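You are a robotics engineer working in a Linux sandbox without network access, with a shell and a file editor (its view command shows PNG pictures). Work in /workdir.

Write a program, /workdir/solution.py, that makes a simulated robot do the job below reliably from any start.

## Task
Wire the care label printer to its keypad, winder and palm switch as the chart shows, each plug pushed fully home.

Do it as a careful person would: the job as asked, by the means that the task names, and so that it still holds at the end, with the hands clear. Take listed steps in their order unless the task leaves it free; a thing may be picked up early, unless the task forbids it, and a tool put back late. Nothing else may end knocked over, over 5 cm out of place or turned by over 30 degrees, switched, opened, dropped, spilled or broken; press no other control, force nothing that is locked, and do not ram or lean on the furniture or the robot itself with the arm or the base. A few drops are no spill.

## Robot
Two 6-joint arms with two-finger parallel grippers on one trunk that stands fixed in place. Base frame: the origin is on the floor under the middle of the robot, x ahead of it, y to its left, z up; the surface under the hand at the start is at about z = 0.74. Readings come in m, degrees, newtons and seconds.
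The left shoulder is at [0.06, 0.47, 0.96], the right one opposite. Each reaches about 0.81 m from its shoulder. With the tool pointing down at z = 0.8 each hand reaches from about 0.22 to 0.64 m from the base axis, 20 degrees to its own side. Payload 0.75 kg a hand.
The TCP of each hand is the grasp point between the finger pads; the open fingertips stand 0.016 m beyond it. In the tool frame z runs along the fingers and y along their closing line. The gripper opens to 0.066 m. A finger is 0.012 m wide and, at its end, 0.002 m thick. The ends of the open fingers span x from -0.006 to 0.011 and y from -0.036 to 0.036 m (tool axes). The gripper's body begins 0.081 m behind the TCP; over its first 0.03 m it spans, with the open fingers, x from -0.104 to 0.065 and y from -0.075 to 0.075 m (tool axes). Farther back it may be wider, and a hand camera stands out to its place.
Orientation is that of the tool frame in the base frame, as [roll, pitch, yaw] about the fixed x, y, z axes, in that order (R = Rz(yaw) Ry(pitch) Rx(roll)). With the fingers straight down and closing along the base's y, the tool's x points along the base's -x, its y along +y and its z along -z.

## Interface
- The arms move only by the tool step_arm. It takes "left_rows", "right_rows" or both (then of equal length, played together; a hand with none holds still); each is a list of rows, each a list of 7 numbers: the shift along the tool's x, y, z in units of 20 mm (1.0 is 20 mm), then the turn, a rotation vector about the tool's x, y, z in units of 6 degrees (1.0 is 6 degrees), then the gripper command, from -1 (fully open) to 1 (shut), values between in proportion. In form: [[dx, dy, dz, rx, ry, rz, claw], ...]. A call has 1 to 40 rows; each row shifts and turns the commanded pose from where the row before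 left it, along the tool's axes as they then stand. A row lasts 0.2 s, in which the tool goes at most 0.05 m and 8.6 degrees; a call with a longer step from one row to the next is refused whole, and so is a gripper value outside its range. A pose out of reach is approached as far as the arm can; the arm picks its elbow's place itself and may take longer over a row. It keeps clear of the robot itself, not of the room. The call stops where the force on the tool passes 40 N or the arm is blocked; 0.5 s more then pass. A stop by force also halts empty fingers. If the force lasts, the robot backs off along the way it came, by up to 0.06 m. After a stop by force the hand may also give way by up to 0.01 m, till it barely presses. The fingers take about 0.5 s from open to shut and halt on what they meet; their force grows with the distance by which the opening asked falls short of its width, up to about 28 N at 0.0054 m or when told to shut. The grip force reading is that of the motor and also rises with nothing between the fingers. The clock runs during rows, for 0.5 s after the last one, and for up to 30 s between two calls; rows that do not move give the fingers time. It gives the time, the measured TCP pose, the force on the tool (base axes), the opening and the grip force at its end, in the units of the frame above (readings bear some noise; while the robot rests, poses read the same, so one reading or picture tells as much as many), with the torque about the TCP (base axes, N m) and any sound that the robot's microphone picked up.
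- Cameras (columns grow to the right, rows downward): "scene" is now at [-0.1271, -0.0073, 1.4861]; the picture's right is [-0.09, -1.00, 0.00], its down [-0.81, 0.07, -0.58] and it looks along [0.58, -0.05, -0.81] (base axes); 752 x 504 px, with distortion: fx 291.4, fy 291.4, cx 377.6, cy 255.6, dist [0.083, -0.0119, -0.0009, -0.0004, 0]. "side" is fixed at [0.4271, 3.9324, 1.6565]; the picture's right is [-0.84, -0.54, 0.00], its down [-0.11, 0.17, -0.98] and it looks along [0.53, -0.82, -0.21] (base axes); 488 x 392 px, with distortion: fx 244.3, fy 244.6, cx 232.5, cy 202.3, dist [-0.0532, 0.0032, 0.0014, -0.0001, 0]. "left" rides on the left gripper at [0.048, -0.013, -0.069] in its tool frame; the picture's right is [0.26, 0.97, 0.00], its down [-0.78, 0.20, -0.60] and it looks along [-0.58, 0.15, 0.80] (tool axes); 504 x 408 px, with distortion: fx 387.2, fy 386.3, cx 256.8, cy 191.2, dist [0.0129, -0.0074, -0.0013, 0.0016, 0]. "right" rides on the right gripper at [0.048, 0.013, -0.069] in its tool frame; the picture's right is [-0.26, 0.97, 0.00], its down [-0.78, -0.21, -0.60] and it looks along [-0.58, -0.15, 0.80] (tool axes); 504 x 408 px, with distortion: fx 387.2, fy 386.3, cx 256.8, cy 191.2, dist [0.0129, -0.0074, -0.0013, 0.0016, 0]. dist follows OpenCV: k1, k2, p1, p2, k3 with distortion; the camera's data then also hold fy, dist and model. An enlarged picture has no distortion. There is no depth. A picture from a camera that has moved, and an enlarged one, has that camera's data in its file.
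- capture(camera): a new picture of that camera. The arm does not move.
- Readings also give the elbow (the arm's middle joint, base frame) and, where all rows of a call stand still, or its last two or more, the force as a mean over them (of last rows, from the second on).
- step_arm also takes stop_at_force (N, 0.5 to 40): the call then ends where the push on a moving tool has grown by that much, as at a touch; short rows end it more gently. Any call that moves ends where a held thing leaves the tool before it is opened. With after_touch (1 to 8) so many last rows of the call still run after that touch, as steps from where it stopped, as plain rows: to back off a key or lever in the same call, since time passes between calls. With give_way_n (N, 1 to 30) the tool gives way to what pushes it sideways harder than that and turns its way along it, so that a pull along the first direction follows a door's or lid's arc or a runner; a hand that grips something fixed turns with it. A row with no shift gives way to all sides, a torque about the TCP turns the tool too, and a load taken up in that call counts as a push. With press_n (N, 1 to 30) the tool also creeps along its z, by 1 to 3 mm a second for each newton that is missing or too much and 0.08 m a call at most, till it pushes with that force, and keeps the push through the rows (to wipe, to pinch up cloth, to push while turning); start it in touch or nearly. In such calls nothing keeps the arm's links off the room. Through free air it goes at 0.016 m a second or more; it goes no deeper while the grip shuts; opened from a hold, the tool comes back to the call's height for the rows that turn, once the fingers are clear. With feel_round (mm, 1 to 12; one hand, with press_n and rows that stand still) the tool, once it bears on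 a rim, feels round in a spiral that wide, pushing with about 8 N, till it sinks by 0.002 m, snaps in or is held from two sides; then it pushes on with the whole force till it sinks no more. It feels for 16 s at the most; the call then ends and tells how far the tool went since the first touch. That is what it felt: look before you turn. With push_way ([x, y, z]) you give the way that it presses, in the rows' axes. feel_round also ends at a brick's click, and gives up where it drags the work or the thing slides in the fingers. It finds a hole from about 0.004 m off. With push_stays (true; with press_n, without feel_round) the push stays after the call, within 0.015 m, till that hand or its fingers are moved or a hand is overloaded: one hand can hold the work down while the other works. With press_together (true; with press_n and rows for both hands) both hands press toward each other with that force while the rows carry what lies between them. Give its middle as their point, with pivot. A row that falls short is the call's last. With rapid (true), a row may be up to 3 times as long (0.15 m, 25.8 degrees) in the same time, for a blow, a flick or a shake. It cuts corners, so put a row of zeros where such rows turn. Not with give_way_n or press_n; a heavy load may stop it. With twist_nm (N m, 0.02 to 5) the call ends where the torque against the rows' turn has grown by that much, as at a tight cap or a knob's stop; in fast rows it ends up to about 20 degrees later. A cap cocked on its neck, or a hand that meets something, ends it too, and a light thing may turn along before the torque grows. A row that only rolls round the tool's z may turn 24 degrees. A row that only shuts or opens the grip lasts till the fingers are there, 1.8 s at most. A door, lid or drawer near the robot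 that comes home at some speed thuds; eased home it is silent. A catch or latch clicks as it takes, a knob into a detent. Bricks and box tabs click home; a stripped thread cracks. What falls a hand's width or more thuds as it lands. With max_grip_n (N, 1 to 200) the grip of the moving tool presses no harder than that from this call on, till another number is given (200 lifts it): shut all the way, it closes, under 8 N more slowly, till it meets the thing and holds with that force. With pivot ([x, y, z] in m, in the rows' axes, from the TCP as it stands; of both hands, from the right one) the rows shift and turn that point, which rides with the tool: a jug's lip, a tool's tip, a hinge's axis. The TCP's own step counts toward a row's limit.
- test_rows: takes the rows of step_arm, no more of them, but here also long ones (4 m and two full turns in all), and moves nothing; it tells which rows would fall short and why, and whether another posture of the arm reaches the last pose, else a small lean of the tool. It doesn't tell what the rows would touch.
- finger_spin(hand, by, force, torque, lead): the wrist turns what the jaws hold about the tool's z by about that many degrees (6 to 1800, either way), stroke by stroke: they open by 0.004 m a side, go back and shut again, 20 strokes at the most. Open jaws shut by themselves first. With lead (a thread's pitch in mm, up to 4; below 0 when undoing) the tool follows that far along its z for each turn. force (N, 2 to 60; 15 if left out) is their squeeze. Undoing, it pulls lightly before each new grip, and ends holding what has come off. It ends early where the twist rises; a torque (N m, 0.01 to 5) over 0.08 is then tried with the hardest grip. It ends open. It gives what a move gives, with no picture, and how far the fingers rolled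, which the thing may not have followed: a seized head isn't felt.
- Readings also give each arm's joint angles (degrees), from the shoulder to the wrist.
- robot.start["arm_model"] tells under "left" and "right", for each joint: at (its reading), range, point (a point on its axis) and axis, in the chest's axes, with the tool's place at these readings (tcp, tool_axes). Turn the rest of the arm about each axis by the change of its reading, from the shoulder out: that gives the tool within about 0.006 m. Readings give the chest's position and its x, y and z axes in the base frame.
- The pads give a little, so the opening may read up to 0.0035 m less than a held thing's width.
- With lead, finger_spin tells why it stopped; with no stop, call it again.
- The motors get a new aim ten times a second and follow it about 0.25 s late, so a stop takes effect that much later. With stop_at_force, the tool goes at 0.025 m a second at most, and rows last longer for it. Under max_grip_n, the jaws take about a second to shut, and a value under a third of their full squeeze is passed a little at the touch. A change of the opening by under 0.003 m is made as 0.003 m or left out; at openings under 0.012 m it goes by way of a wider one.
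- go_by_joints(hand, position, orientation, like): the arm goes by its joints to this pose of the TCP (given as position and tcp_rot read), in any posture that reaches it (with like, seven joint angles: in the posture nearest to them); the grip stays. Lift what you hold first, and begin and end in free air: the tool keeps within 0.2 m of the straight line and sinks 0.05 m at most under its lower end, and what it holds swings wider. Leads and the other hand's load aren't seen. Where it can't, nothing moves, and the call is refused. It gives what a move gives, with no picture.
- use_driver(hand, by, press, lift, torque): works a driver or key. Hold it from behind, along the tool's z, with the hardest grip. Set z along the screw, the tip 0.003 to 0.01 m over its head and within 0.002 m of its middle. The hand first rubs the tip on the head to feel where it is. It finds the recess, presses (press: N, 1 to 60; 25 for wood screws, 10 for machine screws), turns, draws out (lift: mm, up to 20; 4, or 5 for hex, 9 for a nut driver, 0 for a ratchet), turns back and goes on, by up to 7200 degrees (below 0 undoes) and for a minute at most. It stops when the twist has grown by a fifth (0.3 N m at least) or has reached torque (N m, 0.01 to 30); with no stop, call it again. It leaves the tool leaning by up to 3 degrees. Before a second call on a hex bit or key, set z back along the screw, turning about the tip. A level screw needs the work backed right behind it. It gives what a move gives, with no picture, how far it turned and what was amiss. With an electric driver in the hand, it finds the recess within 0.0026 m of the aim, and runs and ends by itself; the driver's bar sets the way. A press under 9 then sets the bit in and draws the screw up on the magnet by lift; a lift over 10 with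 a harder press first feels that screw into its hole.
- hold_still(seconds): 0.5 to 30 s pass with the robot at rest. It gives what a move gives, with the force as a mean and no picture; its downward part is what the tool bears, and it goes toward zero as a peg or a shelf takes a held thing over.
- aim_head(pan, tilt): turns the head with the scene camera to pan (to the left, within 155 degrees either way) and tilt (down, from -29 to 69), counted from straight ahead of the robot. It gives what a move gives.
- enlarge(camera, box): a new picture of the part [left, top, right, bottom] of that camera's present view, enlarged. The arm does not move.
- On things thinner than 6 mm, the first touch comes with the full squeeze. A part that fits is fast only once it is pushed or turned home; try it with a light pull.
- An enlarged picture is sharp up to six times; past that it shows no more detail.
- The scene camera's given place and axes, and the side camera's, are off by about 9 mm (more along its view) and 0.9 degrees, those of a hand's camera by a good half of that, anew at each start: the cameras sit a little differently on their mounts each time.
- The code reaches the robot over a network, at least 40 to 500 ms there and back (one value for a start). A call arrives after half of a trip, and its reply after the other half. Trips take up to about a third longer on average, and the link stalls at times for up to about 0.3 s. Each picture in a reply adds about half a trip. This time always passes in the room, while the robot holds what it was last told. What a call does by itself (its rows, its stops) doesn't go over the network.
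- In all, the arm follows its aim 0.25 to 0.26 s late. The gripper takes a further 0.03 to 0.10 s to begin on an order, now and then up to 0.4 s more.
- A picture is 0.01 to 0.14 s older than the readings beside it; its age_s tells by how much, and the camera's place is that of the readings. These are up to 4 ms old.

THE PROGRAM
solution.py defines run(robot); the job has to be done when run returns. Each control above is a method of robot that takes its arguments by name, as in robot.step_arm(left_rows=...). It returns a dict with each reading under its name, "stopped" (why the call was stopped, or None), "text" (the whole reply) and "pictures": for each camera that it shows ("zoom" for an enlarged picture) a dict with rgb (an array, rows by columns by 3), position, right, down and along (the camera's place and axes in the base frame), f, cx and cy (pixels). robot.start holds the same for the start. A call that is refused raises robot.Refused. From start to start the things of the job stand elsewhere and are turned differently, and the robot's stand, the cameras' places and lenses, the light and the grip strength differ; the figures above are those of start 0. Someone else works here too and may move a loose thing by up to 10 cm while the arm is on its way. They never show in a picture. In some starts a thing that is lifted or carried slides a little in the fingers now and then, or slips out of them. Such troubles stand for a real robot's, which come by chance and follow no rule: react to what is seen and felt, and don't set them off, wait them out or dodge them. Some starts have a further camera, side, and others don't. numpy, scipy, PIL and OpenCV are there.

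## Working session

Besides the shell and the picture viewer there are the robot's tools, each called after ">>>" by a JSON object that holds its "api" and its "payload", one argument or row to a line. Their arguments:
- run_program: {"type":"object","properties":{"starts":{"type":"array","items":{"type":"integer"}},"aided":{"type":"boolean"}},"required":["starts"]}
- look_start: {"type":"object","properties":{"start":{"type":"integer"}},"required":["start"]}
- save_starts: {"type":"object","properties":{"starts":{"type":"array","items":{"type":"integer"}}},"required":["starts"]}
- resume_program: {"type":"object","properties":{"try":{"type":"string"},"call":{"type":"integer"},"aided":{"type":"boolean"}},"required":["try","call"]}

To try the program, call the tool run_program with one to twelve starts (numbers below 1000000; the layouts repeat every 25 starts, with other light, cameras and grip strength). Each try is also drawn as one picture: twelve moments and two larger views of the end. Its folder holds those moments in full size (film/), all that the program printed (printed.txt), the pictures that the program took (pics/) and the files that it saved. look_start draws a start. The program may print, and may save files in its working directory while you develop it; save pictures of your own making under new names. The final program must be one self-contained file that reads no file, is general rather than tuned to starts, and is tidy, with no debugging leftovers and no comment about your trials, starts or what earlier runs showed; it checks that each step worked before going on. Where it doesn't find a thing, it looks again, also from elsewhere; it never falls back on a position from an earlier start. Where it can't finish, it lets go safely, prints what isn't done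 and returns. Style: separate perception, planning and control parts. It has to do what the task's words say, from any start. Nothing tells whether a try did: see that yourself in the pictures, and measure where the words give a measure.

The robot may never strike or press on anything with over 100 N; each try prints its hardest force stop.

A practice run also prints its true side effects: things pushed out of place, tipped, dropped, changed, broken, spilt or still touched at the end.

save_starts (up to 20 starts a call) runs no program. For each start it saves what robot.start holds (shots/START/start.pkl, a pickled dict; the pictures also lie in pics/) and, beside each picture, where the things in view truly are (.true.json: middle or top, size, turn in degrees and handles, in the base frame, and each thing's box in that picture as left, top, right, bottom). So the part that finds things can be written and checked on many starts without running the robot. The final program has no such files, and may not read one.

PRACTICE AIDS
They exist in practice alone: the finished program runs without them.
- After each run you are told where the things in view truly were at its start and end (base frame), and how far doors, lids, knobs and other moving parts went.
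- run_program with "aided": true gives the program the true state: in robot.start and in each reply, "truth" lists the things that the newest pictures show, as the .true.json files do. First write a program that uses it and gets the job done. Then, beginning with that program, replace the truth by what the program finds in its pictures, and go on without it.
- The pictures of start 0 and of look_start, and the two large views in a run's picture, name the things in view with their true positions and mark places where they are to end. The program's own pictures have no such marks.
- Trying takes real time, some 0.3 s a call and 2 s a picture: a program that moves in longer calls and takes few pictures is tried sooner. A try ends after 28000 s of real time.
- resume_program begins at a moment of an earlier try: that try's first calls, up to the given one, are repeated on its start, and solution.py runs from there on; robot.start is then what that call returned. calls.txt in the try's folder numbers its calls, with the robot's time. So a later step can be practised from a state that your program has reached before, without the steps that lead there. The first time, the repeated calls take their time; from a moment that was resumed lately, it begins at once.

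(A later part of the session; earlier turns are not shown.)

View /workdir/v/end036_0.png

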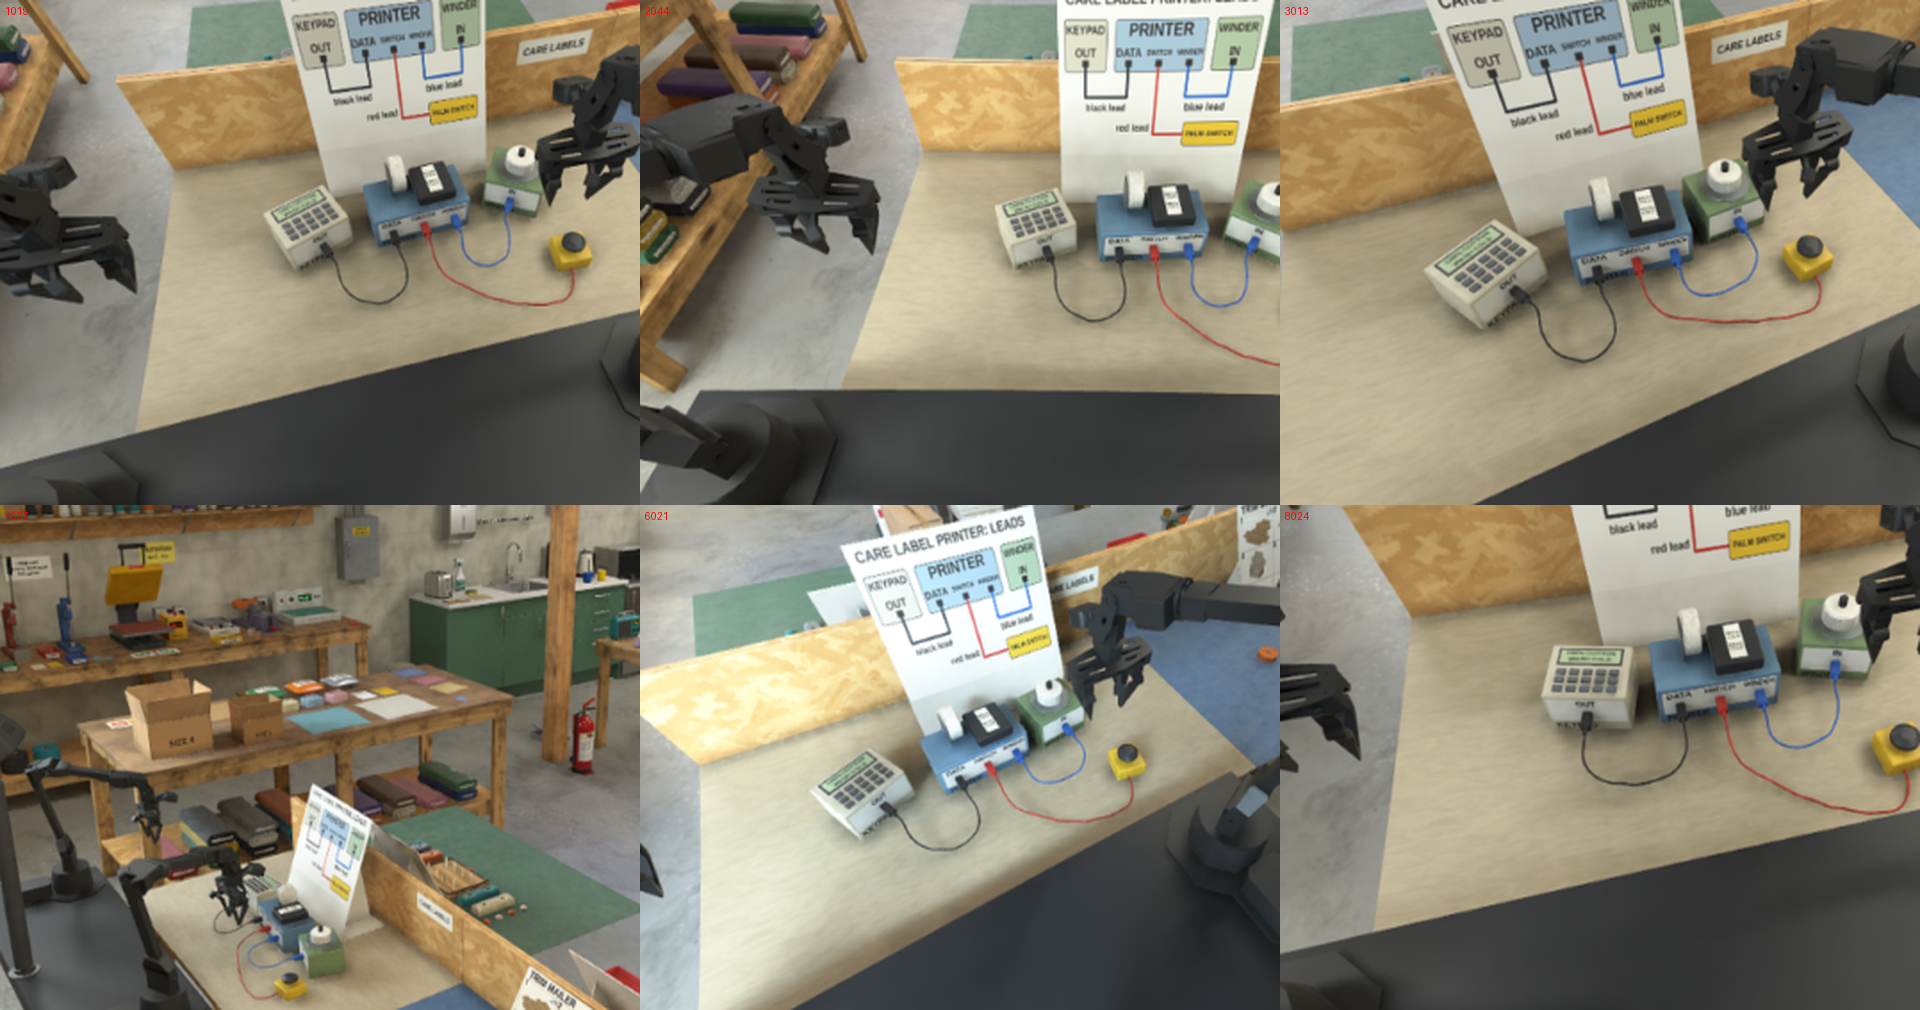

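View /workdir/v/end036_1.png

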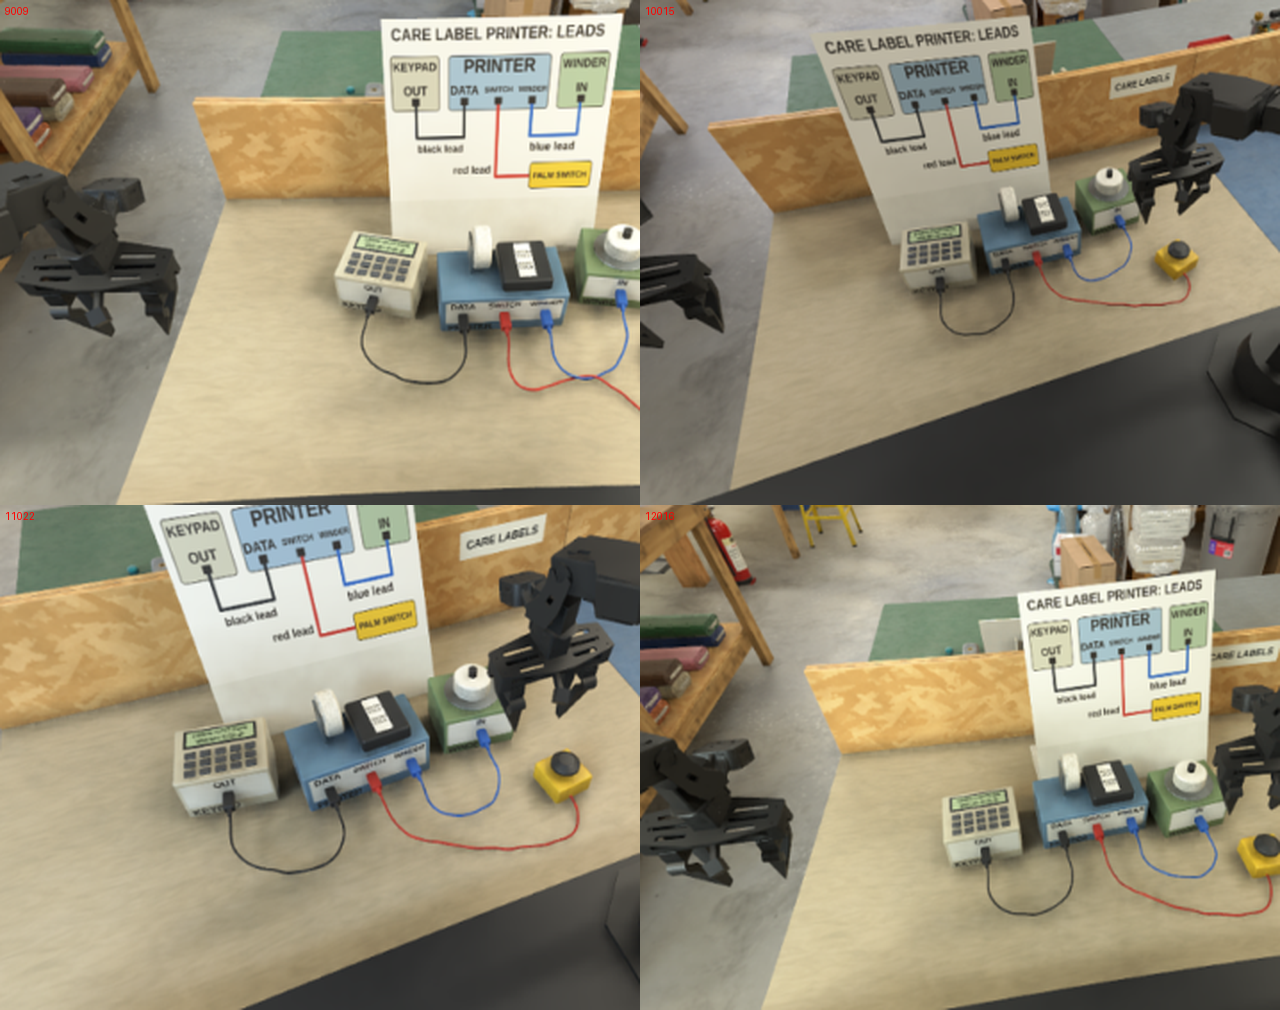

